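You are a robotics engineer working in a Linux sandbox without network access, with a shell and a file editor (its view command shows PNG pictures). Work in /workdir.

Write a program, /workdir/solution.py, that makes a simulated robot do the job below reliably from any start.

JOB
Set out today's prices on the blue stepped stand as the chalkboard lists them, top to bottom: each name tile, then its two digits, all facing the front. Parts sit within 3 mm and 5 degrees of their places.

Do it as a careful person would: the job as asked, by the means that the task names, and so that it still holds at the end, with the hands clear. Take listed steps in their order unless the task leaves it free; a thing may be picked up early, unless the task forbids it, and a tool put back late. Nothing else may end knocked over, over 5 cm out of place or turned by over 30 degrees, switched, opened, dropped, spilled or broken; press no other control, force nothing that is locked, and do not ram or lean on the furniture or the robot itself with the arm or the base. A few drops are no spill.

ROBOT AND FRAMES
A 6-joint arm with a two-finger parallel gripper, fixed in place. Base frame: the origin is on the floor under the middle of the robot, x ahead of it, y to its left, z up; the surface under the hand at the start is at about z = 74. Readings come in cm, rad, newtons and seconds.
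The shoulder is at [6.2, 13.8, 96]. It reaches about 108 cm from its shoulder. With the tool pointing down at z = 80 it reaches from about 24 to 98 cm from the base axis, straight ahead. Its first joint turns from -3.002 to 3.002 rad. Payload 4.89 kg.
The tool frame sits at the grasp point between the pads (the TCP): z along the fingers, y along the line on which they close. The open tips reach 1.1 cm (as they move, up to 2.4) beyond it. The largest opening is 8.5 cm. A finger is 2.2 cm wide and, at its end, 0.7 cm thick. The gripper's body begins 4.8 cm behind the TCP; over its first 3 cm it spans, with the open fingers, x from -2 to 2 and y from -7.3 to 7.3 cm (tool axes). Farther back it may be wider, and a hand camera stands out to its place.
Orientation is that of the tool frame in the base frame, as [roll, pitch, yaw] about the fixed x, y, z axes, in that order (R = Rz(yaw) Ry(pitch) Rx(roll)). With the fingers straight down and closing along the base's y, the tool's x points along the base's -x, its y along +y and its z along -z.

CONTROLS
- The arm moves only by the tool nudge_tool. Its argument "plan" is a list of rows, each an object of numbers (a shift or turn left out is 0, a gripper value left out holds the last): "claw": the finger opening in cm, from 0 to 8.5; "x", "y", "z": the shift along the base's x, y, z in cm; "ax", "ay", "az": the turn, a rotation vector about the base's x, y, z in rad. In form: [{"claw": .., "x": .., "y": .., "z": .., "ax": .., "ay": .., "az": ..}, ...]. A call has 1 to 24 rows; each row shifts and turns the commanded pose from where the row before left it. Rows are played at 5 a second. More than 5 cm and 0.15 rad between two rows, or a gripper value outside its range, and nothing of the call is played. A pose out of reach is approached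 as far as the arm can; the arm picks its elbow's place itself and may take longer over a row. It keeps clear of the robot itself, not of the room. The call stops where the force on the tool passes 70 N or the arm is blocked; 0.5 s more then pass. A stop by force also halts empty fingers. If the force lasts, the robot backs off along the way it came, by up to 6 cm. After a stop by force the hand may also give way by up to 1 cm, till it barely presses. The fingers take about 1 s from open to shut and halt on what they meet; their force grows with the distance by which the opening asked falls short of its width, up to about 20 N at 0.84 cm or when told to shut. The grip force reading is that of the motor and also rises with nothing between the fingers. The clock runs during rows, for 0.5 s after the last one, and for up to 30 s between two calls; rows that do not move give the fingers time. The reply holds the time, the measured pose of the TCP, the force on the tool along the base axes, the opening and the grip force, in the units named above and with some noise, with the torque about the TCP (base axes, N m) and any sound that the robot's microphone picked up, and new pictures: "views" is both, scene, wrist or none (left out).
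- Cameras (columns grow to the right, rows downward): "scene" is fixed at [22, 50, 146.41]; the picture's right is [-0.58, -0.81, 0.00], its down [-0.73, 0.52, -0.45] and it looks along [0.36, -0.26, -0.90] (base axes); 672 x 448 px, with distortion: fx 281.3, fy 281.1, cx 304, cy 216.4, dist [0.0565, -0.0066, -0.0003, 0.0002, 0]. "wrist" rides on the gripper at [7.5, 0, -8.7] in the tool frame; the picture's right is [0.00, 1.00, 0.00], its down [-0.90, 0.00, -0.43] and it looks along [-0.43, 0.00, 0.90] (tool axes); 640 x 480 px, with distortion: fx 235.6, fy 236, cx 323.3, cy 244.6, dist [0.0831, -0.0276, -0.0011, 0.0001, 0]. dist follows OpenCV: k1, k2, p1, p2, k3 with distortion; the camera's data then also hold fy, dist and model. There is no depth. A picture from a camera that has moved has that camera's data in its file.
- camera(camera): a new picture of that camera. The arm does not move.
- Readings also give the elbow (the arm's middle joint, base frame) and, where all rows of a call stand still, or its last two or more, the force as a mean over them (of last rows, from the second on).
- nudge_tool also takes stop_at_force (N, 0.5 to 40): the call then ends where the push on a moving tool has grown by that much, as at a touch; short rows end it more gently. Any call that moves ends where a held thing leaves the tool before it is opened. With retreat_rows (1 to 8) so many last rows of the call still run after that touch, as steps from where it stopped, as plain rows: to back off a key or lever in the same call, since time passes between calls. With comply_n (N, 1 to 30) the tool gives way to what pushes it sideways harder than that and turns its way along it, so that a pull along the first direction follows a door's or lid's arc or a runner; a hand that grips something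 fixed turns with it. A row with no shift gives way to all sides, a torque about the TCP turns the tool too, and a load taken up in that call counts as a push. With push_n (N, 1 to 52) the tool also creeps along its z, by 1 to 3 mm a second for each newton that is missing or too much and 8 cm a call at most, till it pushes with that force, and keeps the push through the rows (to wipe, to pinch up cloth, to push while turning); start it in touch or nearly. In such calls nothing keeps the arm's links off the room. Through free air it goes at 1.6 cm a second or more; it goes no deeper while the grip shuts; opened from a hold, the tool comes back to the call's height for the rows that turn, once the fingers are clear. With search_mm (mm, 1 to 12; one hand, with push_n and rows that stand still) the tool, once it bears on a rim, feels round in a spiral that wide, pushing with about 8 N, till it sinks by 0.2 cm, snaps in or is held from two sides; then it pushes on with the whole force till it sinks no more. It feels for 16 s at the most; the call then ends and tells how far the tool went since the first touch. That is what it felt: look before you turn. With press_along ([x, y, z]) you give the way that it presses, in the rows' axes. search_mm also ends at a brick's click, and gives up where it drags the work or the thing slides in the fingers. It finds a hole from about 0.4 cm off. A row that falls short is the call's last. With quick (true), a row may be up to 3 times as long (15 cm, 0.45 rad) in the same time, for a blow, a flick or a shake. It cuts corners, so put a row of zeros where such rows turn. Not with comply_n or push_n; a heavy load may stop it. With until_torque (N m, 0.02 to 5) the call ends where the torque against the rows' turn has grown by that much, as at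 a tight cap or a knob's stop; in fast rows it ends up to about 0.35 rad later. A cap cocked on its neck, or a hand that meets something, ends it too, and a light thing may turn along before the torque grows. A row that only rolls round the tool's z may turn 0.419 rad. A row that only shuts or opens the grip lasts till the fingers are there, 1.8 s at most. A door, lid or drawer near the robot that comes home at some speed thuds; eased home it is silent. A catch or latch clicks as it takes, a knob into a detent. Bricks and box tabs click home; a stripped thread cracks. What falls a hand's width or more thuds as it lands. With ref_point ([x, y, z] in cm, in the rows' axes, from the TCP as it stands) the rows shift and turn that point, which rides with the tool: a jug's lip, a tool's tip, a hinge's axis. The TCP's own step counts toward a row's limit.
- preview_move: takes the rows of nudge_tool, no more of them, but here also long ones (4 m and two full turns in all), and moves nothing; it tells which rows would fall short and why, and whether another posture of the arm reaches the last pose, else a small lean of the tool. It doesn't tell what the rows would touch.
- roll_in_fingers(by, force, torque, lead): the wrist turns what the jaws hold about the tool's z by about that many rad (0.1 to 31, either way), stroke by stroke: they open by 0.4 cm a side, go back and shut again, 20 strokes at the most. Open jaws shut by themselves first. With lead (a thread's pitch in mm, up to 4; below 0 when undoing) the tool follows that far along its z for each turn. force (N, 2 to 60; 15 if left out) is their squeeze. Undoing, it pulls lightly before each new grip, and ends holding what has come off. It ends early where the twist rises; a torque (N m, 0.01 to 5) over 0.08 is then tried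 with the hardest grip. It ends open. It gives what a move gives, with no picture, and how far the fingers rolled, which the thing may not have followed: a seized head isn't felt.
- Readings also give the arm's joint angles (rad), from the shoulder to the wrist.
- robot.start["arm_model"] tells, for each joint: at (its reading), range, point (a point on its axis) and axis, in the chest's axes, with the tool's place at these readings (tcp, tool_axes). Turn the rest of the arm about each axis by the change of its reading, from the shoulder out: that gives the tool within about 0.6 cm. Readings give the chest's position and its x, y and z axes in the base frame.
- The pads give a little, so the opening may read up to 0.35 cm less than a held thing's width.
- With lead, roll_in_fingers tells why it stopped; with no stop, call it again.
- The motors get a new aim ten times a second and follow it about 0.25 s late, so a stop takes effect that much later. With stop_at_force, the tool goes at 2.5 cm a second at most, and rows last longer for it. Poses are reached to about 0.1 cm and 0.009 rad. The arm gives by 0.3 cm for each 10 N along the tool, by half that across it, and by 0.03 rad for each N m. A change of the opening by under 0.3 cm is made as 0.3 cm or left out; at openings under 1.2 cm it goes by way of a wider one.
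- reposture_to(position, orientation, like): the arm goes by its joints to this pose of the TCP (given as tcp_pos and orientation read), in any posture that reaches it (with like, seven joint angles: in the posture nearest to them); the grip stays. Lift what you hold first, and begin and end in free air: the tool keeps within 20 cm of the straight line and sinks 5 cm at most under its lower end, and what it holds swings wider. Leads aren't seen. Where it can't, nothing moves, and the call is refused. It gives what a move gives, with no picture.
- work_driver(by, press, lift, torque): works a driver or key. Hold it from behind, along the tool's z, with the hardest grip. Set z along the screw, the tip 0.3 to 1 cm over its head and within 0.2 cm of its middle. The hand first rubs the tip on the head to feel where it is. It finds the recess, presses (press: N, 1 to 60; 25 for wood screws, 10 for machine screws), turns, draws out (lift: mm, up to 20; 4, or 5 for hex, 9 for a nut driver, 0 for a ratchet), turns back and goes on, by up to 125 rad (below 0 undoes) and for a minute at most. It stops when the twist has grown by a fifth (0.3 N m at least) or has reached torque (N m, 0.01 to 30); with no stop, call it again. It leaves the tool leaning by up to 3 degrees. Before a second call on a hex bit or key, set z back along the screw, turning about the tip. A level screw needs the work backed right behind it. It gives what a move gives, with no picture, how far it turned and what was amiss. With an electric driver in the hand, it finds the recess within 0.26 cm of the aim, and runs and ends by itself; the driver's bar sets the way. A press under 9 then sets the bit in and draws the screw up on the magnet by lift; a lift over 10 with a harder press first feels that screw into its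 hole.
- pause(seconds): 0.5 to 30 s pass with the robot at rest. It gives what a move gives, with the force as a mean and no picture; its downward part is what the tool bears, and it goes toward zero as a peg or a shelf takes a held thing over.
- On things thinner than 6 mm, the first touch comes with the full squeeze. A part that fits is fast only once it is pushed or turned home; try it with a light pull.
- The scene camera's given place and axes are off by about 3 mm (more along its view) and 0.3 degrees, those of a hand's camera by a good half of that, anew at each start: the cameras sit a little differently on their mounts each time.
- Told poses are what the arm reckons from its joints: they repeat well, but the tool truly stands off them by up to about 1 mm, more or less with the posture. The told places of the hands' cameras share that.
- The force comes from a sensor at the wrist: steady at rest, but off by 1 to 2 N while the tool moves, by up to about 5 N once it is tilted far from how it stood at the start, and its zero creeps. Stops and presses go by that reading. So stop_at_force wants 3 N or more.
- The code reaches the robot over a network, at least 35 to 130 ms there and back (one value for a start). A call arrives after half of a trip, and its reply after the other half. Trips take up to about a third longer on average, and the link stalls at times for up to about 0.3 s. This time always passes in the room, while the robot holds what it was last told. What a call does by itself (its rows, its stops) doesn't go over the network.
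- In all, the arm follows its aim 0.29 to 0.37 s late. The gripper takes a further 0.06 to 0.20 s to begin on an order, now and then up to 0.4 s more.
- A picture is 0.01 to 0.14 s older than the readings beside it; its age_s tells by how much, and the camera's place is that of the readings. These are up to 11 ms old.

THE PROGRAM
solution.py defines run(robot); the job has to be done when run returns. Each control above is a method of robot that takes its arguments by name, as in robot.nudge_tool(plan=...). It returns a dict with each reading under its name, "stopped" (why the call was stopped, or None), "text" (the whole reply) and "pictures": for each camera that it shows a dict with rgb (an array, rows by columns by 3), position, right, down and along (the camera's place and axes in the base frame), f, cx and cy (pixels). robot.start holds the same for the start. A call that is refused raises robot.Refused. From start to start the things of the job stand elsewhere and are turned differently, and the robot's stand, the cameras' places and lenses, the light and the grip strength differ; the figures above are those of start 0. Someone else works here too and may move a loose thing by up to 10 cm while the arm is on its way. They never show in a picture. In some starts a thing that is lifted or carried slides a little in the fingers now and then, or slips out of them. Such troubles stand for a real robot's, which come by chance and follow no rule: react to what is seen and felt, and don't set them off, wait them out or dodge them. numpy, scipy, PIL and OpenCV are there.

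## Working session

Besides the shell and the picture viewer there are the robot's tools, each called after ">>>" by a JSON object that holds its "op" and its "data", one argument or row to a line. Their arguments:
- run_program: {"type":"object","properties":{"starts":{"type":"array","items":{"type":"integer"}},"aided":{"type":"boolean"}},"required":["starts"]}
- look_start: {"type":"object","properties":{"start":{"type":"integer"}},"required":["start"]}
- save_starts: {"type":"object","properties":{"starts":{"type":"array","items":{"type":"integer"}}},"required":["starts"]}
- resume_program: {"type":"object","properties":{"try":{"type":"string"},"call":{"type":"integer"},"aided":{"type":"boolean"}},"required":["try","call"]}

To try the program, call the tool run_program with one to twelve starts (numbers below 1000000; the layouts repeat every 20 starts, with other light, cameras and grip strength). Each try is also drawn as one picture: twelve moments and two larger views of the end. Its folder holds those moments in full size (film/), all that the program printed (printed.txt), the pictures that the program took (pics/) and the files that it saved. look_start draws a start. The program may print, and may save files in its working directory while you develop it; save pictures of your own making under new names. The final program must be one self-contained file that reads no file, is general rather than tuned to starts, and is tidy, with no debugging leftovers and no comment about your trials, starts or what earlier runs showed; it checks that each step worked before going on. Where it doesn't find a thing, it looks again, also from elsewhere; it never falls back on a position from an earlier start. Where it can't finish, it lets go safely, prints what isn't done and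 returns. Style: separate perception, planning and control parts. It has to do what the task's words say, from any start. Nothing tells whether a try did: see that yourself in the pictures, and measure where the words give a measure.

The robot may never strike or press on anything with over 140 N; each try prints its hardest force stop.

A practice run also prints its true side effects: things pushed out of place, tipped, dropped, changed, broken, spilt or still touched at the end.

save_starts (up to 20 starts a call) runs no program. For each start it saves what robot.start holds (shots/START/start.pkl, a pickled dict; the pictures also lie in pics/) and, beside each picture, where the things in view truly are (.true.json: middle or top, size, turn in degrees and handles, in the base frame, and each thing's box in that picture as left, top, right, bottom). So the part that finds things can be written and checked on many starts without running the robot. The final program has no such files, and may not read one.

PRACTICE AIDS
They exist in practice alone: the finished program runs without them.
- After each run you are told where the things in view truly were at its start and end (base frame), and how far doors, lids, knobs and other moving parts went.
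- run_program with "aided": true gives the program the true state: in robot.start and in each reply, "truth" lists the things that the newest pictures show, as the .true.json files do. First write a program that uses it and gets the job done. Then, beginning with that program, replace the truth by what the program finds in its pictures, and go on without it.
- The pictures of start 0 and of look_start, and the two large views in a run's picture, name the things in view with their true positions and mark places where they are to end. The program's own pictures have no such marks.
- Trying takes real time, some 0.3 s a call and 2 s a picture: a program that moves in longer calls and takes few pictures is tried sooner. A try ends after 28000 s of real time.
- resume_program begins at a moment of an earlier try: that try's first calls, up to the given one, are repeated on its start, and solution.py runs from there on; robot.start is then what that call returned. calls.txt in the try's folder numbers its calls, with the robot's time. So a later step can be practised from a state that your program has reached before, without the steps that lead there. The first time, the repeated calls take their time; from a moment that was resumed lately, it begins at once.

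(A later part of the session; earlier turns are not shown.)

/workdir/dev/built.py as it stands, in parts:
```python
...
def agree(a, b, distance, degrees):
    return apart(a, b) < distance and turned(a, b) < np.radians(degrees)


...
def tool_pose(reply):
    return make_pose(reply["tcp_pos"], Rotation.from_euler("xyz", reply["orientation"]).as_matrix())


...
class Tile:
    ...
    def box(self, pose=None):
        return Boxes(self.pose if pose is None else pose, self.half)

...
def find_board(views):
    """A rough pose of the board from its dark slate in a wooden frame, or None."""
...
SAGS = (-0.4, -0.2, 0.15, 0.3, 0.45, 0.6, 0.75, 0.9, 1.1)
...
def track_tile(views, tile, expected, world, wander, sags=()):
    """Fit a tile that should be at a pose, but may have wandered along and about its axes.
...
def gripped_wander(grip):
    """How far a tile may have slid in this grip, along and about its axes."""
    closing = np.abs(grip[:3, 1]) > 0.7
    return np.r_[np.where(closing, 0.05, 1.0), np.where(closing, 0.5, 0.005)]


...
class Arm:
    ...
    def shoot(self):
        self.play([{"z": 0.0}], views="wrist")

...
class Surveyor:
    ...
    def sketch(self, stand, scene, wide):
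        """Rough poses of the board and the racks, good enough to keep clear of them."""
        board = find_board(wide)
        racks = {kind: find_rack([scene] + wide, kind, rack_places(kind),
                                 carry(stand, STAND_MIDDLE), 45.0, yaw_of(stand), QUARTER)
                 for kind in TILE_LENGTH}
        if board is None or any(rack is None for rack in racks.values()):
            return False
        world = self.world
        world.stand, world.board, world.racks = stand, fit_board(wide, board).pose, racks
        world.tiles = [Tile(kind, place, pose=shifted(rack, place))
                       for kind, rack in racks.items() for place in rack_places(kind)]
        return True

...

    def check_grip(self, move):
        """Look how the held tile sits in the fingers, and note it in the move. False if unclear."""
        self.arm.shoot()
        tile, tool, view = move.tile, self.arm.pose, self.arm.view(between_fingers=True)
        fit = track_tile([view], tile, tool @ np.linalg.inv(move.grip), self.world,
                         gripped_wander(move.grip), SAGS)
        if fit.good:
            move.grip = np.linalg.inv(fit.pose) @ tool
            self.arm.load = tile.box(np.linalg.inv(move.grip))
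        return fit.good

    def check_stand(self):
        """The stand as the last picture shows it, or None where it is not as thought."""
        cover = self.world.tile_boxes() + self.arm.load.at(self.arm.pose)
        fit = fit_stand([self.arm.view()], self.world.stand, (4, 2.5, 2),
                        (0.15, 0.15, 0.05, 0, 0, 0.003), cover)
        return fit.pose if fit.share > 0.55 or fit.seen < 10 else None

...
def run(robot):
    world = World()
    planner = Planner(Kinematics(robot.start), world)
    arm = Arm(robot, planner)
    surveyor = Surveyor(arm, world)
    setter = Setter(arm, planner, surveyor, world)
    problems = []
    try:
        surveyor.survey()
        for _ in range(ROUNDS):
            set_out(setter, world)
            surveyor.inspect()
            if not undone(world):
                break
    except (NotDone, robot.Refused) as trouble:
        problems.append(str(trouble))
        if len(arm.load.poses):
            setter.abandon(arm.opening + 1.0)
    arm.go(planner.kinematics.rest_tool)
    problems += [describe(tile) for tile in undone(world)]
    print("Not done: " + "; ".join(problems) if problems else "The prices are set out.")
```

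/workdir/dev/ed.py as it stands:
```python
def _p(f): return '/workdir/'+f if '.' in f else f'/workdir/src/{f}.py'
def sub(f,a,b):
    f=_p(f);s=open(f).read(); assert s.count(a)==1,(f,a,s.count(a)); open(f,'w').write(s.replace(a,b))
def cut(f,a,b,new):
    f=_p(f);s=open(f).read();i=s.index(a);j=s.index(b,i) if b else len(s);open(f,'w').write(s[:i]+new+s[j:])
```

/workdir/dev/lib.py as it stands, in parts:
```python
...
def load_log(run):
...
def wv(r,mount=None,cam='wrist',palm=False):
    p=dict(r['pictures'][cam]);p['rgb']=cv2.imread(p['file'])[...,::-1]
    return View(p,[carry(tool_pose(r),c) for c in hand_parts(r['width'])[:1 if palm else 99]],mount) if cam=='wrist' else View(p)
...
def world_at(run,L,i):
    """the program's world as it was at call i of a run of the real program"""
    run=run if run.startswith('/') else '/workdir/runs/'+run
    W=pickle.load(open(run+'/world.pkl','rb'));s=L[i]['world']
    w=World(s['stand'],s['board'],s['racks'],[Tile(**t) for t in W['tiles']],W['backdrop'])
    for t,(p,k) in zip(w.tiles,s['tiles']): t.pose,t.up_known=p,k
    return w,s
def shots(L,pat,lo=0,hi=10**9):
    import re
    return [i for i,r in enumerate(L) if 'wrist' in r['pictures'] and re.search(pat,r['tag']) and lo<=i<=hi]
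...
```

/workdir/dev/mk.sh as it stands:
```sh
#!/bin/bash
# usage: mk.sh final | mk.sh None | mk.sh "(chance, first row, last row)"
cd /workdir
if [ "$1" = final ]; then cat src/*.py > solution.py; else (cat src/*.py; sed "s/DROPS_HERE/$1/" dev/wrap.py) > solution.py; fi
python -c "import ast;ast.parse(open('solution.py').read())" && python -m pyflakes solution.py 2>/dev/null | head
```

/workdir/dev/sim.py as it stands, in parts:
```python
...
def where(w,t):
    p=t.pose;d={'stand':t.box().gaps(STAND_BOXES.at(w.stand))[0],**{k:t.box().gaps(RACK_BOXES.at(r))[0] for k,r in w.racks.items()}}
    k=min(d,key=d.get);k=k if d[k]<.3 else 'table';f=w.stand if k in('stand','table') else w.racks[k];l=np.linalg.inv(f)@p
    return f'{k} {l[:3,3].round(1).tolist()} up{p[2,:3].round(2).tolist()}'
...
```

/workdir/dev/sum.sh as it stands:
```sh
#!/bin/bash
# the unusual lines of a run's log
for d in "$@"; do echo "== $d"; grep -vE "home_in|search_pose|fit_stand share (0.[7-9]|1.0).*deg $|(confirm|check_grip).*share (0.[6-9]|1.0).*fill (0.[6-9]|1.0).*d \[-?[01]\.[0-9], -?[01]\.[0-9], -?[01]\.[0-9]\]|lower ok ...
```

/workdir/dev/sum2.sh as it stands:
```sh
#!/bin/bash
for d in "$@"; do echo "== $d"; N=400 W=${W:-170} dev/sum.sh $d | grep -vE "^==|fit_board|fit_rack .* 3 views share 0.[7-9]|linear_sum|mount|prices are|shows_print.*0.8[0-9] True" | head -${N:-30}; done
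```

```bash
cd /workdir/dev && python - <<'E'
from ed import *
sub('40_tiles','np.where(closing, 0.5, 0.005)','np.where(closing, 0.15, 0.005)')
cut('80_survey','    def check_grip(self, move):','    def check_stand(','''    def check_grip(self, move):
        """Look how the held tile sits in the fingers, and note it in the move. False if unclear."""
        self.arm.shoot()
        tile, tool, view = move.tile, self.arm.pose, self.arm.view(between_fingers=True)
        expected = tool @ np.linalg.inv(move.grip)
        fit = track_tile([view], tile, expected, self.world, gripped_wander(move.grip), SAGS)
        clear = fit.good and agree(fit.pose, expected, 2.5, 25)
        if clear:
            move.grip = np.linalg.inv(fit.pose) @ tool
            self.arm.load = tile.box(np.linalg.inv(move.grip))
        return clear

''')
E
cat > t51.py <<'E'
from lib import *
n=0;big=[]
for run in sorted(glob.glob('/workdir/runs/016_start2[0126]')+glob.glob('/workdir/runs/014_start1[09]')):
    L=load_log(run)
    for i in shots(L,'check_grip'):
        w,s=world_at(run,L,i);g=s['grip'];t=w.tiles[s['cur']];v=wv(L[i],s['mount'],palm=True);tool=tool_pose(L[i]);e=tool@np.linalg.inv(g)
        new=gripped_wander(g);old=np.where(new==.15,.5,new)
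        a,b=(track_tile([v],t,e,w,x,SAGS) for x in(old,new));n+=1
        if not agree(a.pose,b.pose,.06,1.2) or a.good!=b.good:
            f=lambda q:(lambda d:f'{q.good} {(d[:3,3]*10).round(1)} {np.degrees(Rotation.from_matrix(d[:3,:3]).as_rotvec()).round(1)}')(np.linalg.inv(e)@q.pose)
            print(run[-11:],i,t.kind,'old',f(a),'new',f(b))
print(n)
E
python t51.py
```

```text
014_start10 39 name old True [-0.3 -0.3 -0.4] [ 0.1  0.4 -0. ] new True [-0.6 -0.3 -2.2] [0.1 0.2 0. ]
016_start20 77 digit old True [ 0.5  0.2 -0. ] [-0.  -0.9  0. ] new True [ 0.1  0.3 -0.8] [-0.1 -1.1 -0.1]
016_start20 130 digit old True [-0.2  0.1 -0.5] [-0. -1.  0.] new True [0.1 0.1 0. ] [-0.  -0.8  0. ]
016_start20 296 digit old True [-0.7  0.  -0.4] [-0.  -0.9  0. ] new True [-1.  0. -1.] [-0.  -1.1 -0.1]
016_start22 115 digit old True [ 1.1 -0.1 -2. ] [ 0.1  1.  -0. ] new True [-0.1  0.1 -3.2] [-0.  -1.3 -0. ]
016_start26 91 digit old True [ -0.1  19.6 -14.6] [-73.   -0.3  -0.5] new False [-0.2  0.1 -0.6] [ 0.1 -0.   0. ]
016_start26 93 digit old True [ -0.2 -14.9  -9.7] [53.8 -0.   0.3] new True [-0.  -0.4 -0.7] [-0.1  0.  -0. ]
016_start26 175 digit old True [ -0.1  17.2 -26.6] [71.9 -0.4 -0.4] new False [-0.2  1.5  0.9] [ 0.5 -0.  -0. ]
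016_start26 184 digit old True [ 0.1 19.6 26.6] [-60.2   0.2   0.3] new True [ 0.2 -0.6 -2.5] [-0.2  0.   0.1]
016_start26 208 digit old True [ -0.7  15.4 -26.3] [71.5 -0.1 -0.1] new False [-0.   1.1  0.7] [ 0.2  0.1 -0. ]
016_start26 225 digit old True [ 0.1 20.2 30. ] [-61.1  -0.1   0.5] new True [ 0.1 12.4 36.6] [-30.2  -0.4   0.3]
111
```

```bash
cd /workdir/dev && python - <<'E'
from ed import *
sub('80_survey','''        board = find_board(wide)
''','''        board = find_board(wide) if wide else None
''')
sub('90_job','except (NotDone, robot.Refused) as trouble:','except (NotDone, robot.Refused, ValueError) as trouble:')
E
cd /workdir; awk 'length>100{print FILENAME":"FNR": "length}' src/*.py; rm -rf src_bak_016; cp -r src src_bak_016; dev/mk.sh None
```

```text
(no output)
```

>>> {"op": "run_program", "data": {
  "starts": [27,28,29,30,31,32,33,34,35,36,37,38]
}}

```text
start 27: the program ran to its end; ended at 603 s after 344 calls; force stops 0; side effects: none; picture: runs/017_start27/film.png
truly, at the start (base frame, cm): lime name tile middle [29.6, 56.2, 77.4], turned -43.0 degrees; orange name tile middle [39.0, 47.2, 77.4], turned -43.0 degrees; tomato name tile middle [34.4, 61.2, 77.4], turned -43.0 degrees; onion name tile middle [43.9, 52.3, 77.4], turned -43.0 degrees; cassava name tile middle [48.7, 57.4, 77.4], turned -43.0 degrees; number five tile middle [65.4, 12.8, 77.4], turned -44.0 degrees; number three tile middle [70.2, 8.2, 77.4], turned -44.0 degrees; number zero tile middle [74.9, 3.7, 77.4], turned -44.0 degrees; number eight tile middle [79.7, -0.9, 77.4], turned -44.0 degrees; number two tile middle [70.2, 17.9, 77.4], turned -44.0 degrees; number five tile middle [75.0, 13.3, 77.4], turned -44.0 degrees; number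 seven tile middle [79.8, 8.8, 77.4], turned -44.0 degrees; number eight tile middle [84.5, 4.2, 77.4], turned -44.0 degrees; number four tile middle [79.8, 18.4, 77.4], turned -44.0 degrees; number five tile middle [84.6, 13.8, 77.4], turned -44.0 degrees; produce tile rack middle [39.1, 56.8, 74.8], turned -43.0 degrees
truly, at the end (base frame, cm): lime name tile middle [54.9, 42.4, 82.8], turned -45.0 degrees; orange name tile middle [48.6, 36.2, 78.4], turned -45.0 degrees; tomato name tile middle [61.1, 48.7, 87.2], turned -45.0 degrees; onion name tile middle [51.8, 39.3, 80.6], turned -45.0 degrees; cassava name tile middle [58.0, 45.5, 85.0], turned -45.0 degrees; number five tile middle [57.7, 27.2, 78.4], turned -45.0 degrees; number three tile middle [54.5, 30.4, 78.4], turned -45.0 degrees; number zero tile middle [63.9, 33.4, 82.8], turned -45.0 degrees; number eight tile middle [66.9, 42.9, 87.2], turned -45.0 degrees; number two tile middle [67.0, 36.5, 85.0], turned -45.0 degrees; number five tile middle [70.2, 39.6, 87.2], turned -45.0 degrees; number seven tile middle [60.7, 36.7, 82.8], turned -45.0 degrees; number eight tile middle [60.8, 30.3, 80.6], turned -45.0 degrees; number four tile middle [63.8, 39.8, 85.0], turned -45.0 degrees; number five tile middle [57.5, 33.5, 80.6], turned -45.0 degrees; produce tile rack middle [39.1, 56.8, 74.8], turned -43.0 degrees
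The prices are set out.
END clock 603.3 calls 345

start 28: the program ran to its end; ended at 498 s after 301 calls; force stops 0; side effects: none; picture: runs/017_start28/film.png
truly, at the start (base frame, cm): lime name tile middle [24.5, 67.9, 77.4], turned -78.0 degrees; orange name tile middle [27.2, 55.2, 77.4], turned -78.0 degrees; tomato name tile middle [31.4, 69.4, 77.4], turned -78.0 degrees; onion name tile middle [34.1, 56.6, 77.4], turned -78.0 degrees; cassava name tile middle [40.9, 58.1, 77.4], turned -78.0 degrees; number five tile middle [61.1, 16.6, 77.4], turned -45.0 degrees; number three tile middle [65.8, 12.0, 77.4], turned -45.0 degrees; number zero tile middle [70.4, 7.3, 77.4], turned -45.0 degrees; number eight tile middle [75.1, 2.6, 77.4], turned -45.0 degrees; number two tile middle [66.0, 21.6, 77.4], turned -45.0 degrees; number five tile middle [70.7, 16.9, 77.4], turned -45.0 degrees; number seven tile middle [75.4, 12.3, 77.4], turned -45.0 degrees; number eight tile middle [80.0, 7.6, 77.4], turned -45.0 degrees; number four tile middle [75.6, 21.9, 77.4], turned -45.0 degrees; number five tile middle [80.3, 17.2, 77.4], turned -45.0 degrees; number tile rack middle [73.0, 14.6, 74.8], turned -45.0 degrees
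truly, at the end (base frame, cm): lime name tile middle [51.4, 45.9, 82.8], turned -45.0 degrees; orange name tile middle [45.1, 39.7, 78.4], turned -45.0 degrees; tomato name tile middle [57.6, 52.2, 87.2], turned -45.0 degrees; onion name tile middle [48.2, 42.8, 80.6], turned -45.0 degrees; cassava name tile middle [54.5, 49.0, 85.0], turned -45.0 degrees; number five tile middle [66.6, 43.1, 87.2], turned -45.0 degrees; number three tile middle [50.9, 33.9, 78.4], turned -45.0 degrees; number zero tile middle [60.4, 36.9, 82.8], turned -45.0 degrees; number eight tile middle [57.3, 33.8, 80.6], turned -45.0 degrees; number two tile middle [63.5, 40.0, 85.0], turned -45.0 degrees; number five tile middle [54.0, 37.0, 80.6], turned -45.0 degrees; number seven tile middle [57.2, 40.1, 82.8], turned -45.0 degrees; number eight tile middle [63.3, 46.4, 87.2], turned -45.0 degrees; number four tile middle [60.3, 43.3, 85.0], turned -45.0 degrees; number five tile middle [54.2, 30.6, 78.4], turned -45.0 degrees; number tile rack middle [73.0, 14.6, 74.8], turned -45.0 degrees
The prices are set out.
END clock 497.9 calls 302

start 29: the program ran to its end; ended at 538 s after 319 calls; force stops 0; side effects: none; picture: runs/017_start29/film.png
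truly, at the start (base frame, cm): lime name tile middle [26.3, 72.3, 77.4], turned -48.0 degrees; orange name tile middle [35.0, 62.6, 77.4], turned -48.0 degrees; tomato name tile middle [31.5, 77.0, 77.4], turned -48.0 degrees; onion name tile middle [40.2, 67.3, 77.4], turned -48.0 degrees; cassava name tile middle [45.4, 72.0, 77.4], turned -48.0 degrees; number five tile middle [61.1, 16.6, 77.4], turned -19.0 degrees; number three tile middle [67.3, 14.4, 77.4], turned -19.0 degrees; number zero tile middle [73.5, 12.2, 77.4], turned -19.0 degrees; number eight tile middle [79.8, 10.1, 77.4], turned -19.0 degrees; number two tile middle [63.4, 23.2, 77.4], turned -19.0 degrees; number five tile middle [69.6, 21.0, 77.4], turned -19.0 degrees; number seven tile middle [75.9, 18.8, 77.4], turned -19.0 degrees; number eight tile middle [82.1, 16.7, 77.4], turned -19.0 degrees; number four tile middle [72.0, 27.6, 77.4], turned -19.0 degrees; number five tile middle [78.2, 25.5, 77.4], turned -19.0 degrees; number one tile middle [65.7, 29.8, 77.4], turned -19.0 degrees
truly, at the end (base frame, cm): lime name tile middle [51.4, 53.0, 82.8], turned -45.0 degrees; orange name tile middle [45.1, 46.7, 78.4], turned -45.0 degrees; tomato name tile middle [57.6, 59.3, 87.2], turned -45.0 degrees; onion name tile middle [48.2, 49.9, 80.6], turned -45.0 degrees; cassava name tile middle [54.5, 56.1, 85.0], turned -45.0 degrees; number five tile middle [54.2, 37.7, 78.4], turned -45.0 degrees; number three tile middle [50.9, 41.0, 78.4], turned -45.0 degrees; number zero tile middle [60.4, 43.9, 82.8], turned -45.0 degrees; number eight tile middle [63.4, 53.5, 87.2], turned -45.0 degrees; number two tile middle [63.5, 47.1, 85.0], turned -45.0 degrees; number five tile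 middle [66.6, 50.2, 87.2], turned -45.0 degrees; number seven tile middle [57.1, 47.2, 82.8], turned -45.0 degrees; number eight tile middle [57.3, 40.9, 80.6], turned -45.0 degrees; number four tile middle [60.3, 50.3, 85.0], turned -45.0 degrees; number five tile middle [54.0, 44.1, 80.6], turned -45.0 degrees; number one tile middle [65.7, 29.8, 77.4], turned -19.0 degrees
The prices are set out.
END clock 537.6 calls 320

start 30: the program ran to its end; ended at 524 s after 312 calls; force stops 0; side effects: none; picture: runs/017_start30/film.png
truly, at the start (base frame, cm): lime name tile middle [36.4, 72.6, 77.4], turned -70.0 degrees; orange name tile middle [40.8, 60.4, 77.4], turned -70.0 degrees; tomato name tile middle [42.9, 75.1, 77.4], turned -70.0 degrees; onion name tile middle [47.4, 62.8, 77.4], turned -70.0 degrees; cassava name tile middle [54.0, 65.3, 77.4], turned -70.0 degrees; number five tile middle [67.3, 16.2, 77.4], turned -66.0 degrees; number three tile middle [70.0, 10.1, 77.4], turned -66.0 degrees; number zero tile middle [72.6, 4.1, 77.4], turned -66.0 degrees; number eight tile middle [75.3, -1.9, 77.4], turned -66.0 degrees; number two tile middle [73.7, 19.0, 77.4], turned -66.0 degrees; number five tile middle [76.4, 13.0, 77.4], turned -66.0 degrees; number seven tile middle [79.0, 6.9, 77.4], turned -66.0 degrees; number eight tile middle [81.7, 0.9, 77.4], turned -66.0 degrees; number four tile middle [82.8, 15.8, 77.4], turned -66.0 degrees; number five tile middle [85.4, 9.7, 77.4], turned -66.0 degrees; produce tile rack middle [45.2, 69.0, 74.8], turned -70.0 degrees
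truly, at the end (base frame, cm): lime name tile middle [54.9, 42.4, 82.8], turned -45.0 degrees; orange name tile middle [48.6, 36.1, 78.4], turned -45.0 degrees; tomato name tile middle [61.1, 48.7, 87.2], turned -45.0 degrees; onion name tile middle [51.8, 39.3, 80.6], turned -45.0 degrees; cassava name tile middle [58.1, 45.5, 85.0], turned -45.0 degrees; number five tile middle [57.5, 33.5, 80.6], turned -45.0 degrees; number three tile middle [54.5, 30.4, 78.4], turned -45.0 degrees; number zero tile middle [63.9, 33.4, 82.8], turned -45.0 degrees; number eight tile middle [60.8, 30.2, 80.6], turned -45.0 degrees; number two tile middle [67.1, 36.5, 85.0], turned -45.0 degrees; number five tile middle [70.2, 39.6, 87.2], turned -45.0 degrees; number seven tile middle [60.7, 36.6, 82.8], turned -45.0 degrees; number eight tile middle [66.9, 42.8, 87.2], turned -45.0 degrees; number four tile middle [63.8, 39.7, 85.0], turned -45.0 degrees; number five tile middle [57.7, 27.1, 78.4], turned -45.0 degrees; produce tile rack middle [45.2, 69.0, 74.8], turned -70.0 degrees
The prices are set out.
END clock 523.7 calls 313

start 31: the program ran to its end; ended at 560 s after 342 calls; force stops 0; side effects: none; picture: runs/017_start31/film.png
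truly, at the start (base frame, cm): lime name tile middle [31.0, 52.6, 77.4], turned -57.0 degrees; orange name tile middle [38.0, 41.6, 77.4], turned -57.0 degrees; tomato name tile middle [36.9, 56.4, 77.4], turned -57.0 degrees; onion name tile middle [43.9, 45.4, 77.4], turned -57.0 degrees; cassava name tile middle [49.8, 49.2, 77.4], turned -57.0 degrees; number five tile middle [77.6, 21.1, 77.4], turned -72.0 degrees; number three tile middle [79.6, 14.9, 77.4], turned -72.0 degrees; number zero tile middle [81.7, 8.6, 77.4], turned -72.0 degrees; number eight tile middle [83.7, 2.3, 77.4], turned -72.0 degrees; number two tile middle [84.2, 23.3, 77.4], turned -72.0 degrees; number five tile middle [86.3, 17.0, 77.4], turned -72.0 degrees; number seven tile middle [88.3, 10.8, 77.4], turned -72.0 degrees; number eight tile middle [90.4, 4.5, 77.4], turned -72.0 degrees; number four tile middle [92.9, 19.2, 77.4], turned -72.0 degrees; number five tile middle [95.0, 13.0, 77.4], turned -72.0 degrees; number tile rack middle [87.3, 13.9, 74.8], turned -72.0 degrees
truly, at the end (base frame, cm): lime name tile middle [61.9, 42.5, 82.8], turned -45.0 degrees; orange name tile middle [55.7, 36.3, 78.4], turned -45.0 degrees; tomato name tile middle [68.1, 48.6, 87.2], turned -45.0 degrees; onion name tile middle [58.8, 39.3, 80.6], turned -45.0 degrees; cassava name tile middle [65.1, 45.5, 85.0], turned -45.0 degrees; number five tile middle [64.6, 33.6, 80.6], turned -45.0 degrees; number three tile middle [61.5, 30.4, 78.4], turned -45.0 degrees; number zero tile middle [71.0, 33.5, 82.8], turned -45.0 degrees; number eight tile middle [74.0, 42.9, 87.2], turned -45.0 degrees; number two tile middle [74.1, 36.5, 85.0], turned -45.0 degrees; number five tile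 middle [77.1, 39.6, 87.2], turned -45.0 degrees; number seven tile middle [67.8, 36.7, 82.8], turned -45.0 degrees; number eight tile middle [67.8, 30.3, 80.6], turned -45.0 degrees; number four tile middle [70.8, 39.8, 85.0], turned -45.0 degrees; number five tile middle [64.8, 27.2, 78.4], turned -45.0 degrees; number tile rack middle [87.3, 13.9, 74.8], turned -72.0 degrees
The prices are set out.
END clock 560.0 calls 343

start 32: the program ran to its end; ended at 497 s after 298 calls; force stops 0; side effects: none; picture: runs/017_start32/film.png
truly, at the start (base frame, cm): lime name tile middle [24.0, 56.3, 77.4], turned -35.0 degrees; orange name tile middle [34.6, 48.8, 77.4], turned -35.0 degrees; tomato name tile middle [28.0, 62.0, 77.4], turned -35.0 degrees; onion name tile middle [38.6, 54.5, 77.4], turned -35.0 degrees; cassava name tile middle [42.7, 60.2, 77.4], turned -35.0 degrees; number five tile middle [61.5, 17.0, 77.4], turned -68.0 degrees; number three tile middle [64.0, 10.9, 77.4], turned -68.0 degrees; number zero tile middle [66.5, 4.7, 77.4], turned -68.0 degrees; number eight tile middle [69.0, -1.4, 77.4], turned -68.0 degrees; number two tile middle [68.0, 19.6, 77.4], turned -68.0 degrees; number five tile middle [70.5, 13.5, 77.4], turned -68.0 degrees; number seven tile middle [73.0, 7.4, 77.4], turned -68.0 degrees; number eight tile middle [75.5, 1.3, 77.4], turned -68.0 degrees; number four tile middle [77.0, 16.1, 77.4], turned -68.0 degrees; number five tile middle [79.5, 10.0, 77.4], turned -68.0 degrees; produce tile rack middle [33.3, 58.3, 74.8], turned -35.0 degrees
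truly, at the end (base frame, cm): lime name tile middle [51.4, 45.9, 82.8], turned -45.0 degrees; orange name tile middle [45.1, 39.7, 78.4], turned -45.0 degrees; tomato name tile middle [57.6, 52.1, 87.2], turned -45.0 degrees; onion name tile middle [48.2, 42.8, 80.6], turned -45.0 degrees; cassava name tile middle [54.5, 49.0, 85.0], turned -46.0 degrees; number five tile middle [54.2, 30.7, 78.4], turned -45.0 degrees; number three tile middle [50.9, 33.9, 78.4], turned -46.0 degrees; number zero tile middle [60.4, 36.9, 82.8], turned -45.0 degrees; number eight tile middle [63.3, 46.4, 87.2], turned -45.0 degrees; number two tile middle [63.5, 40.0, 85.0], turned -45.0 degrees; number five tile middle [66.6, 43.1, 87.2], turned -45.0 degrees; number seven tile middle [57.1, 40.1, 82.8], turned -46.0 degrees; number eight tile middle [57.3, 33.8, 80.6], turned -45.0 degrees; number four tile middle [60.3, 43.3, 85.0], turned -46.0 degrees; number five tile middle [54.0, 37.0, 80.6], turned -46.0 degrees; produce tile rack middle [33.3, 58.3, 74.8], turned -35.0 degrees
The prices are set out.
END clock 497.3 calls 299

start 33: the program ran to its end; ended at 504 s after 301 calls; force stops 0; side effects: none; picture: runs/017_start33/film.png
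truly, at the start (base frame, cm): lime name tile middle [46.1, 17.3, 77.4], turned -90.0 degrees; orange name tile middle [46.0, 4.3, 77.4], turned -90.0 degrees; tomato name tile middle [53.1, 17.3, 77.4], turned -90.0 degrees; onion name tile middle [53.0, 4.3, 77.4], turned -90.0 degrees; cassava name tile middle [60.0, 4.2, 77.4], turned -90.0 degrees; number five tile middle [53.4, -44.5, 77.4], turned -73.0 degrees; number three tile middle [55.3, -50.8, 77.4], turned -73.0 degrees; number zero tile middle [57.3, -57.1, 77.4], turned -73.0 degrees; number eight tile middle [59.3, -63.4, 77.4], turned -73.0 degrees; number two tile middle [60.0, -42.4, 77.4], turned -73.0 degrees; number five tile middle [62.0, -48.7, 77.4], turned -73.0 degrees; number seven tile middle [64.0, -55.0, 77.4], turned -73.0 degrees; number eight tile middle [65.9, -61.3, 77.4], turned -73.0 degrees; number four tile middle [68.7, -46.6, 77.4], turned -73.0 degrees; number five tile middle [70.7, -52.9, 77.4], turned -73.0 degrees
truly, at the end (base frame, cm): lime name tile middle [63.8, -13.8, 82.8], turned -90.0 degrees; orange name tile middle [55.0, -13.9, 78.4], turned -90.0 degrees; tomato name tile middle [72.7, -13.8, 87.2], turned -90.0 degrees; onion name tile middle [59.4, -13.8, 80.6], turned -90.0 degrees; cassava name tile middle [68.2, -13.8, 85.0], turned -90.0 degrees; number five tile middle [59.4, -22.0, 80.6], turned -90.0 degrees; number three tile middle [55.0, -22.0, 78.4], turned -90.0 degrees; number zero tile middle [63.8, -26.6, 82.8], turned -90.0 degrees; number eight tile middle [59.4, -26.6, 80.6], turned -90.0 degrees; number two tile middle [68.2, -26.6, 85.0], turned -90.0 degrees; number five tile middle [54.9, -26.6, 78.4], turned -90.0 degrees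; number seven tile middle [63.7, -22.0, 82.8], turned -90.0 degrees; number eight tile middle [72.6, -22.0, 87.2], turned -90.0 degrees; number four tile middle [68.2, -22.0, 85.0], turned -89.0 degrees; number five tile middle [72.6, -26.6, 87.2], turned -90.0 degrees
The prices are set out.
END clock 504.4 calls 302

start 34: the program ran to its end; ended at 809 s after 479 calls; force stops 0; side effects: none; picture: runs/017_start34/film.png
truly, at the start (base frame, cm): lime name tile middle [36.7, 50.7, 77.4], turned -44.0 degrees; orange name tile middle [46.0, 41.6, 77.4], turned -44.0 degrees; tomato name tile middle [41.6, 55.7, 77.4], turned -44.0 degrees; onion name tile middle [50.9, 46.7, 77.4], turned -44.0 degrees; cassava name tile middle [55.8, 51.7, 77.4], turned -44.0 degrees; number five tile middle [71.2, 11.9, 77.4], turned -53.0 degrees; number three tile middle [75.1, 6.6, 77.4], turned -53.0 degrees; number zero tile middle [79.0, 1.3, 77.4], turned -53.0 degrees; number eight tile middle [83.0, -4.0, 77.4], turned -53.0 degrees; number two tile middle [76.8, 16.1, 77.4], turned -53.0 degrees; number five tile middle [80.7, 10.8, 77.4], turned -53.0 degrees; number seven tile middle [84.7, 5.5, 77.4], turned -53.0 degrees; number eight tile middle [88.6, 0.2, 77.4], turned -53.0 degrees; number four tile middle [86.3, 14.9, 77.4], turned -53.0 degrees; number five tile middle [90.3, 9.7, 77.4], turned -53.0 degrees
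truly, at the end (base frame, cm): lime name tile middle [65.5, 38.9, 82.8], turned -45.0 degrees; orange name tile middle [59.2, 32.6, 78.4], turned -45.0 degrees; tomato name tile middle [71.8, 45.1, 87.2], turned -45.0 degrees; onion name tile middle [62.4, 35.7, 80.6], turned -45.0 degrees; cassava name tile middle [68.6, 42.0, 85.0], turned -45.0 degrees; number five tile middle [80.8, 36.1, 87.2], turned -45.0 degrees; number three tile middle [65.1, 26.8, 78.4], turned -45.0 degrees; number zero tile middle [74.6, 29.9, 82.8], turned -45.0 degrees; number eight tile middle [71.4, 26.7, 80.6], turned -45.0 degrees; number two tile middle [77.7, 32.9, 85.0], turned -45.0 degrees; number five tile middle [68.2, 29.9, 80.6], turned -45.0 degrees; number seven tile middle [71.3, 33.1, 82.8], turned -45.0 degrees; number eight tile middle [77.5, 39.3, 87.2], turned -45.0 degrees; number four tile middle [74.4, 36.2, 85.0], turned -45.0 degrees; number five tile middle [68.3, 23.6, 78.4], turned -45.0 degrees
The prices are set out.
END clock 808.8 calls 480

start 35: the program ran to its end; ended at 528 s after 304 calls; force stops 0; side effects: none; picture: runs/017_start35/film.png
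truly, at the start (base frame, cm): lime name tile middle [40.1, 67.4, 77.4], turned -39.0 degrees; orange name tile middle [50.2, 59.2, 77.4], turned -39.0 degrees; tomato name tile middle [44.5, 72.9, 77.4], turned -39.0 degrees; onion name tile middle [54.6, 64.7, 77.4], turned -39.0 degrees; cassava name tile middle [59.0, 70.1, 77.4], turned -39.0 degrees; number five tile middle [74.3, 13.5, 77.4], turned -61.0 degrees; number three tile middle [77.5, 7.7, 77.4], turned -61.0 degrees; number zero tile middle [80.6, 1.9, 77.4], turned -61.0 degrees; number eight tile middle [83.8, -3.9, 77.4], turned -61.0 degrees; number two tile middle [80.4, 16.9, 77.4], turned -61.0 degrees; number five tile middle [83.6, 11.1, 77.4], turned -61.0 degrees; number seven tile middle [86.8, 5.3, 77.4], turned -61.0 degrees; number eight tile middle [90.0, -0.5, 77.4], turned -61.0 degrees; number four tile middle [89.7, 14.5, 77.4], turned -61.0 degrees; number five tile middle [92.9, 8.7, 77.4], turned -61.0 degrees
truly, at the end (base frame, cm): lime name tile middle [62.0, 42.4, 82.8], turned -45.0 degrees; orange name tile middle [55.8, 36.2, 78.4], turned -45.0 degrees; tomato name tile middle [68.2, 48.6, 87.2], turned -45.0 degrees; onion name tile middle [58.9, 39.3, 80.6], turned -45.0 degrees; cassava name tile middle [65.1, 45.5, 85.0], turned -45.0 degrees; number five tile middle [64.8, 27.1, 78.4], turned -45.0 degrees; number three tile middle [61.5, 30.4, 78.4], turned -45.0 degrees; number zero tile middle [71.0, 33.4, 82.8], turned -45.0 degrees; number eight tile middle [74.0, 42.8, 87.2], turned -45.0 degrees; number two tile middle [74.1, 36.5, 85.0], turned -45.0 degrees; number five tile middle [64.6, 33.5, 80.6], turned -45.0 degrees; number seven tile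 middle [67.8, 36.6, 82.8], turned -45.0 degrees; number eight tile middle [67.9, 30.2, 80.6], turned -46.0 degrees; number four tile middle [70.9, 39.7, 85.0], turned -46.0 degrees; number five tile middle [77.2, 39.6, 87.2], turned -45.0 degrees
The prices are set out.
END clock 528.4 calls 305

start 36: the program ran to its end; ended at 507 s after 304 calls; force stops 0; side effects: none; picture: runs/017_start36/film.png
truly, at the start (base frame, cm): lime name tile middle [24.4, 78.5, 77.4], turned -75.0 degrees; orange name tile middle [27.7, 65.9, 77.4], turned -75.0 degrees; tomato name tile middle [31.2, 80.3, 77.4], turned -75.0 degrees; onion name tile middle [34.5, 67.7, 77.4], turned -75.0 degrees; cassava name tile middle [41.2, 69.5, 77.4], turned -75.0 degrees; number five tile middle [66.1, 22.9, 77.4], turned -44.0 degrees; number three tile middle [70.8, 18.3, 77.4], turned -44.0 degrees; number zero tile middle [75.5, 13.7, 77.4], turned -44.0 degrees; number eight tile middle [80.3, 9.1, 77.4], turned -44.0 degrees; number two tile middle [71.0, 27.9, 77.4], turned -44.0 degrees; number five tile middle [75.7, 23.3, 77.4], turned -44.0 degrees; number seven tile middle [80.4, 18.7, 77.4], turned -44.0 degrees; number eight tile middle [85.2, 14.1, 77.4], turned -44.0 degrees; number four tile middle [80.6, 28.3, 77.4], turned -44.0 degrees; number five tile middle [85.3, 23.7, 77.4], turned -44.0 degrees
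truly, at the end (base frame, cm): lime name tile middle [47.9, 49.5, 82.8], turned -45.0 degrees; orange name tile middle [41.6, 43.3, 78.4], turned -45.0 degrees; tomato name tile middle [54.1, 55.8, 87.2], turned -45.0 degrees; onion name tile middle [44.7, 46.4, 80.6], turned -45.0 degrees; cassava name tile middle [50.9, 52.6, 85.0], turned -45.0 degrees; number five tile middle [63.1, 46.7, 87.2], turned -45.0 degrees; number three tile middle [47.4, 37.5, 78.4], turned -45.0 degrees; number zero tile middle [56.8, 40.4, 82.8], turned -45.0 degrees; number eight tile middle [59.8, 49.9, 87.2], turned -45.0 degrees; number two tile middle [60.0, 43.6, 85.0], turned -45.0 degrees; number five tile middle [50.5, 40.6, 80.6], turned -45.0 degrees; number seven tile middle [53.6, 43.7, 82.8], turned -45.0 degrees; number eight tile middle [53.7, 37.3, 80.6], turned -45.0 degrees; number four tile middle [56.8, 46.8, 85.0], turned -45.0 degrees; number five tile middle [50.6, 34.2, 78.4], turned -45.0 degrees
The prices are set out.
END clock 506.5 calls 305

start 37: the program ran to its end; ended at 777 s after 468 calls; force stops 0; side effects: none; picture: runs/017_start37/film.png
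truly, at the start (base frame, cm): lime name tile middle [43.8, 65.1, 77.4], turned -37.0 degrees; orange name tile middle [54.1, 57.3, 77.4], turned -37.0 degrees; tomato name tile middle [48.0, 70.7, 77.4], turned -37.0 degrees; onion name tile middle [58.4, 62.9, 77.4], turned -37.0 degrees; cassava name tile middle [62.6, 68.5, 77.4], turned -37.0 degrees; number five tile middle [66.7, 11.0, 77.4], turned -45.0 degrees; number three tile middle [71.3, 6.3, 77.4], turned -45.0 degrees; number zero tile middle [76.0, 1.6, 77.4], turned -45.0 degrees; number eight tile middle [80.6, -3.0, 77.4], turned -45.0 degrees; number two tile middle [71.6, 15.9, 77.4], turned -45.0 degrees; number five tile middle [76.3, 11.3, 77.4], turned -45.0 degrees; number seven tile middle [80.9, 6.6, 77.4], turned -45.0 degrees; number eight tile middle [85.6, 1.9, 77.4], turned -45.0 degrees; number four tile middle [81.3, 16.2, 77.4], turned -45.0 degrees; number five tile middle [85.9, 11.5, 77.4], turned -45.0 degrees
truly, at the end (base frame, cm): lime name tile middle [62.0, 42.4, 82.8], turned -45.0 degrees; orange name tile middle [55.7, 36.1, 78.4], turned -45.0 degrees; tomato name tile middle [68.2, 48.6, 87.2], turned -45.0 degrees; onion name tile middle [58.9, 39.3, 80.6], turned -45.0 degrees; cassava name tile middle [65.1, 45.5, 85.0], turned -45.0 degrees; number five tile middle [64.6, 33.5, 80.6], turned -45.0 degrees; number three tile middle [61.5, 30.4, 78.4], turned -44.0 degrees; number zero tile middle [71.0, 33.3, 82.8], turned -45.0 degrees; number eight tile middle [67.9, 30.2, 80.6], turned -45.0 degrees; number two tile middle [74.1, 36.5, 85.0], turned -45.0 degrees; number five tile middle [64.8, 27.1, 78.4], turned -45.0 degrees; number seven tile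 middle [67.8, 36.6, 82.8], turned -45.0 degrees; number eight tile middle [74.0, 42.8, 87.2], turned -45.0 degrees; number four tile middle [70.8, 39.7, 85.0], turned -45.0 degrees; number five tile middle [77.2, 39.6, 87.2], turned -45.0 degrees
The prices are set out.
END clock 776.5 calls 469

start 38: the program ran to its end; ended at 504 s after 290 calls; force stops 0; side effects: none; picture: runs/017_start38/film.png
truly, at the start (base frame, cm): lime name tile middle [66.7, 14.8, 77.4], turned -110.0 degrees; orange name tile middle [62.2, 2.6, 77.4], turned -110.0 degrees; tomato name tile middle [73.2, 12.5, 77.4], turned -110.0 degrees; onion name tile middle [68.8, 0.2, 77.4], turned -110.0 degrees; cassava name tile middle [75.4, -2.1, 77.4], turned -110.0 degrees; number five tile middle [56.4, -45.4, 77.4], turned -73.0 degrees; number three tile middle [58.4, -51.7, 77.4], turned -73.0 degrees; number zero tile middle [60.3, -58.0, 77.4], turned -73.0 degrees; number eight tile middle [62.3, -64.3, 77.4], turned -73.0 degrees; number two tile middle [63.0, -43.3, 77.4], turned -73.0 degrees; number five tile middle [65.0, -49.6, 77.4], turned -73.0 degrees; number seven tile middle [67.0, -55.9, 77.4], turned -73.0 degrees; number eight tile middle [69.0, -62.2, 77.4], turned -73.0 degrees; number four tile middle [71.7, -47.5, 77.4], turned -73.0 degrees; number five tile middle [73.7, -53.8, 77.4], turned -73.0 degrees
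truly, at the end (base frame, cm): lime name tile middle [63.8, -18.8, 82.8], turned -90.0 degrees; orange name tile middle [55.0, -18.8, 78.4], turned -90.0 degrees; tomato name tile middle [72.6, -18.8, 87.2], turned -90.0 degrees; onion name tile middle [59.4, -18.9, 80.6], turned -90.0 degrees; cassava name tile middle [68.3, -18.8, 85.0], turned -90.0 degrees; number five tile middle [59.5, -27.0, 80.6], turned -90.0 degrees; number three tile middle [55.0, -27.0, 78.4], turned -90.0 degrees; number zero tile middle [63.8, -31.6, 82.8], turned -90.0 degrees; number eight tile middle [59.4, -31.6, 80.6], turned -90.0 degrees; number two tile middle [68.2, -31.6, 85.0], turned -91.0 degrees; number five tile middle [55.0, -31.6, 78.4], turned -90.0 degrees; number seven tile middle [63.8, -27.0, 82.8], turned -90.0 degrees; number eight tile middle [72.6, -27.0, 87.2], turned -90.0 degrees; number four tile middle [68.2, -27.0, 85.0], turned -90.0 degrees; number five tile middle [72.6, -31.6, 87.2], turned -90.0 degrees
The prices are set out.
END clock 504.3 calls 291
```

```bash
cd /workdir && for d in runs/017_*; do echo "$d drops $(grep -c 'held thing left' $d/out.txt) rim $(grep -c 'lower FAILED' $d/out.txt) BAD $(grep -c BAD $d/out.txt) NONE $(grep -c NONE $d/out.txt) otherstops $(grep STOP $d/out.txt | grep -vE 'held thing left|try_to_set/lower' | wc -l)"; done; N=200 W=160 dev/sum2.sh runs/017_start{34,37} | grep -vE "stray_places|orient_tile|lower FAILED d \[.*-1[23]\.[0-9]\]|check_grip.*fill (0.[5-9]|1.0)" | head -70
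```

```text
runs/017_start27 drops 2 rim 0 BAD 0 NONE 0 otherstops 0
runs/017_start28 drops 0 rim 0 BAD 0 NONE 0 otherstops 0
runs/017_start29 drops 0 rim 1 BAD 0 NONE 0 otherstops 0
runs/017_start30 drops 0 rim 1 BAD 0 NONE 0 otherstops 0
runs/017_start31 drops 0 rim 5 BAD 0 NONE 0 otherstops 0
runs/017_start32 drops 0 rim 0 BAD 0 NONE 0 otherstops 0
runs/017_start33 drops 0 rim 1 BAD 0 NONE 0 otherstops 0
runs/017_start34 drops 2 rim 2 BAD 0 NONE 0 otherstops 0
runs/017_start35 drops 0 rim 0 BAD 0 NONE 0 otherstops 0
runs/017_start36 drops 0 rim 1 BAD 0 NONE 0 otherstops 0
runs/017_start37 drops 4 rim 1 BAD 1 NONE 0 otherstops 0
runs/017_start38 drops 0 rim 0 BAD 0 NONE 0 otherstops 0
== runs/017_start34
  [242] can_set NO 
  [242] can_set NO 
  [242] parking_spot (53.68,18.51,76.80,y-40.0,U) 
  [251] next_move MOVE dir d15(1, 2) t=411.3 from (53.74,18.39,76.80,y-40.2,U) known True w1.4 o3.4 side 1.0 tilt 0 to None 
  [289] track_tile release/confirm n3(0, 0) share 0.56 n37 fill 0.99 d [-0.7, -0.5, 0.0]mm [0.0, 0.0, -0.3]deg 
    [322] STOP ut/bring/transfer/set_down/try_to_set/go 515.7 stopped in row 8: the held thing left the tool; the commanded pose is  [65.74, 17.78, 88.45] [0.1,
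  [331] solve_tile d14(0, 2) 3 views share 0.89 n168 fill 1.00 (71.53,11.53,76.33,y125.3,up[0.05, 1.0, 0.01]) gap -0.07 1.0s
  [331] next_move MOVE reg d14(0, 2) t=533.2 from (71.53,11.53,76.33,y125.2,up[0.0, 1.0, 0.0]) known False w3.6 o5.4 side 0.0 tilt 45 to (55.08,12.85,76.80,y-12
  [351] track_tile release/confirm d14(0, 2) share 0.96 n53 fill 1.00 d [-0.2, 2.8, 0.0]mm [0.0, 0.0, -0.1]deg 
  [354] next_move MOVE reg d14(0, 2) t=577.3 from (55.34,12.73,76.80,y59.9,up[0.0, 0.0, -1.0]) known True w1.4 o3.2 side -0.7 tilt 45 to (57.21,14.97,75.80,y-80
    [363] STOP set_out/bring/transfer/take 594.2 stopped in row 4: the held thing left the tool; the commanded pose is  [54.97, 11.91, 86.08] [2.7, 0.4, -0.3] 0
  [372] solve_tile d14(0, 2) 3 views share 0.90 n151 fill 1.00 (57.85,18.50,74.74,y9.0,up[0.0, 1.0, -0.02]) gap -0.03 1.1s
  [372] next_move MOVE reg d14(0, 2) t=610.7 from (57.85,18.50,74.70,y-171.0,up[-0.0, 1.0, 0.0]) known False w3.6 o5.4 side -0.0 tilt 0 to (55.08,12.85,74.70,y-
  [389] next_move MOVE reg d14(0, 2) t=639.6 from (55.10,12.87,74.70,y-179.7,up[-0.0, 1.0, 0.0]) known False w3.6 o5.4 side 0.0 tilt 45 to (55.08,12.85,76.80,y-
  [411] next_move MOVE reg d14(0, 2) t=683.2 from (55.18,12.88,76.80,y59.6,up[0.0, 0.0, -1.0]) known True w1.4 o3.2 side -0.7 tilt 45 to (55.08,12.85,75.80,y-80
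  [430] next_move MOVE reg d14(0, 2) t=716.2 from (55.07,12.78,75.80,y-80.0,up[-1.0, 0.0, 0.0]) known True w1.4 o3.2 side -0.6 tilt 38 to (55.08,12.85,76.80,y-6
  [440] track_tile try_to_set/check_grip d14(0, 2) share 0.82 n28 fill 0.19 d [1.2, -0.3, 0.2]mm [-0.0, 0.0, 0.0]deg 0.5s
  [446] track_tile release/confirm d14(0, 2) share 0.69 n33 fill 0.97 d [2.0, 1.2, 0.0]mm [0.0, 0.0, 4.0]deg 
  [446] next_move MOVE dir d14(0, 2) t=748.3 from (55.28,12.74,76.80,y-56.0,U) known True w1.4 o3.4 side 1.0 tilt 0 to None 
  [449] track_tile come_to/confirm d14(0, 2) share 0.85 n47 fill 1.00 d [-2.1, -0.5, 0.0]mm [0.0, 0.0, -3.1]deg 
END clock 808.8 calls 480
== runs/017_start37
    [102] STOP ut/bring/transfer/set_down/try_to_set/go 184.3 stopped in row 11: the held thing left the tool; the commanded pose is [66.99, 35.92, 92.17] [-0.7
  [111] solve_tile d11(3, 1) 3 views share 0.93 n159 fill 0.99 (57.67,26.20,74.71,y103.4,up[-0.07, 1.0, 0.01]) gap -0.15 1.2s
  [111] next_move MOVE reg d11(3, 1) t=201.1 from (57.67,26.20,74.70,y103.4,up[-0.0, 1.0, 0.0]) known False w3.6 o5.4 side 0.0 tilt 0 to (43.01,29.10,74.70,y40.
  [127] next_move MOVE reg d11(3, 1) t=227.7 from (42.92,29.03,74.70,y40.0,up[-0.0, 1.0, 0.0]) known False w3.6 o5.4 side 0.0 tilt 45 to (40.89,26.98,76.80,y-20
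  [136] track_tile try_to_set/check_grip d11(3, 1) share 0.76 n26 fill -0.90 BAD d [0.1, -0.7, -0.5]mm [0.1, 0.0, -0.0]deg 0.5s
  [144] track_tile release/confirm d11(3, 1) share 0.62 n34 fill 0.74 d [0.9, -4.6, 0.0]mm [0.0, 0.0, 6.6]deg 
  [147] next_move MOVE reg d11(3, 1) t=262.3 from (40.82,26.52,76.80,y166.6,up[0.0, 0.0, -1.0]) known True w1.4 o3.2 side -0.7 tilt 45 to (37.35,30.51,75.80,y-6
  [149] track_tile come_to/confirm d11(3, 1) share 0.69 n38 fill 1.00 d [-0.1, 4.6, 0.0]mm [0.0, 0.0, 7.0]deg 
  [163] next_move MOVE reg d11(3, 1) t=293.2 from (37.43,30.35,75.80,y-60.0,up[1.0, 0.0, 0.0]) known True w1.4 o3.2 side -0.7 tilt 45 to (37.35,30.51,76.80,y-60
  [178] track_tile release/confirm d11(3, 1) share 0.78 n43 fill 1.00 d [2.1, -0.3, 0.0]mm [0.0, 0.0, 0.2]deg 
  [178] next_move MOVE dir d11(3, 1) t=322.9 from (37.43,30.32,76.80,y-59.8,U) known True w1.4 o3.4 side 1.0 tilt 0 to None 
    [284] STOP set_out/bring/transfer/take 484.2 stopped in row 4: the held thing left the tool; the commanded pose is  [58.34, 62.86, 88.49] [-0.7, 0.1, -0.6] 
    [337] STOP set_out/bring/transfer/take 563.2 stopped in row 4: the held thing left the tool; the commanded pose is  [80.7, -3.03, 88.58] [-0.1, 1.1, -0.3] 0
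    [390] STOP ut/bring/transfer/set_down/try_to_set/go 644.9 stopped in row 8: the held thing left the tool; the commanded pose is  [58.02, 27.12, 88.11] [-0.3
  [399] solve_tile d9(0, 1) 3 views share 0.89 n164 fill 1.00 (60.02,18.07,74.71,y63.1,up[-0.07, 1.0, 0.01]) gap -0.14 1.3s
  [399] next_move MOVE reg d9(0, 1) t=661.7 from (60.02,18.07,74.70,y-116.9,up[0.0, -1.0, 0.0]) known True w3.6 o5.4 side 0.0 tilt 45 to (53.62,18.50,76.80,y-80
  [410] track_tile try_to_set/check_grip d9(0, 1) share 0.77 n37 fill 0.14 d [0.1, -1.6, -1.9]mm [3.6, 0.0, 0.1]deg 
  [418] next_move MOVE dir d9(0, 1) t=694.2 from (53.60,18.51,76.80,y-86.3,U) known True w1.4 o3.4 side 1.0 tilt 0 to None 
END clock 776.5 calls 469
```

```bash
cd /workdir && grep -E "lower FAILED|feel_for|parking|next_move" runs/017_start31/out.txt | cut -c1-100 | grep -B1 -E "FAILED|feel_for|parking" | grep -v '^--'; ls runs/017_start37/film | tr '\n' ' '
```

```text
  [47] next_move MOVE dir d15(4, 1) t=85.8 from (83.66,2.37,77.40,y-71.8,up[0.0, 0.0, 1.0]) known Tr
  [63] lower FAILED d [0.0, 0.1, -13.0]mm [-0.1, -0.1, 0.1]deg F [-0.1, -0.4, -0.2] 
  [94] next_move MOVE dir n5(3, 0) t=153.8 from (49.67,49.18,77.40,y-57.4,up[0.0, 0.0, 1.0]) known T
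  [106] lower FAILED d [-0.8, -0.4, -13.8]mm [-0.1, 0.0, -0.1]deg F [-0.4, -0.1, -0.5] 
  [172] next_move MOVE dir d13(2, 1) t=274.5 from (88.25,10.82,77.40,y-71.8,up[0.0, 0.0, 1.0]) known
  [184] lower FAILED d [0.5, 0.3, -13.4]mm [-0.1, 0.2, 0.4]deg F [0.5, -1.2, -0.1] 
  [193] feel_for_slot chest axes: [[1.0, 0.0, 0.0004], [0.0, 1.0, 0.0002], [-0.0004, -0.0002, 1.0]] 
  [214] next_move MOVE dir n4(1, 0) t=355.6 from (43.78,45.40,77.40,y-57.4,up[0.0, 0.0, 1.0]) known 
  [224] lower FAILED d [0.1, 0.3, -12.9]mm [-0.2, 0.3, 0.2]deg F [-0.4, -1.0, -0.9] 
  [273] next_move MOVE dir n3(0, 0) t=445.8 from (37.88,41.63,77.40,y-57.4,up[0.0, 0.0, 1.0]) known 
  [283] lower FAILED d [0.1, 0.2, -13.4]mm [-0.2, -0.1, 0.1]deg F [-0.6, -0.8, -1.3] 
00_0s.png 01_40s.png 02_68s.png 03_106s.png 04_134s.png 05_189s.png 06_237s.png 07_337s.png 08_418s.png 09_578s.png 10_677s.png 11_777s.png 
```

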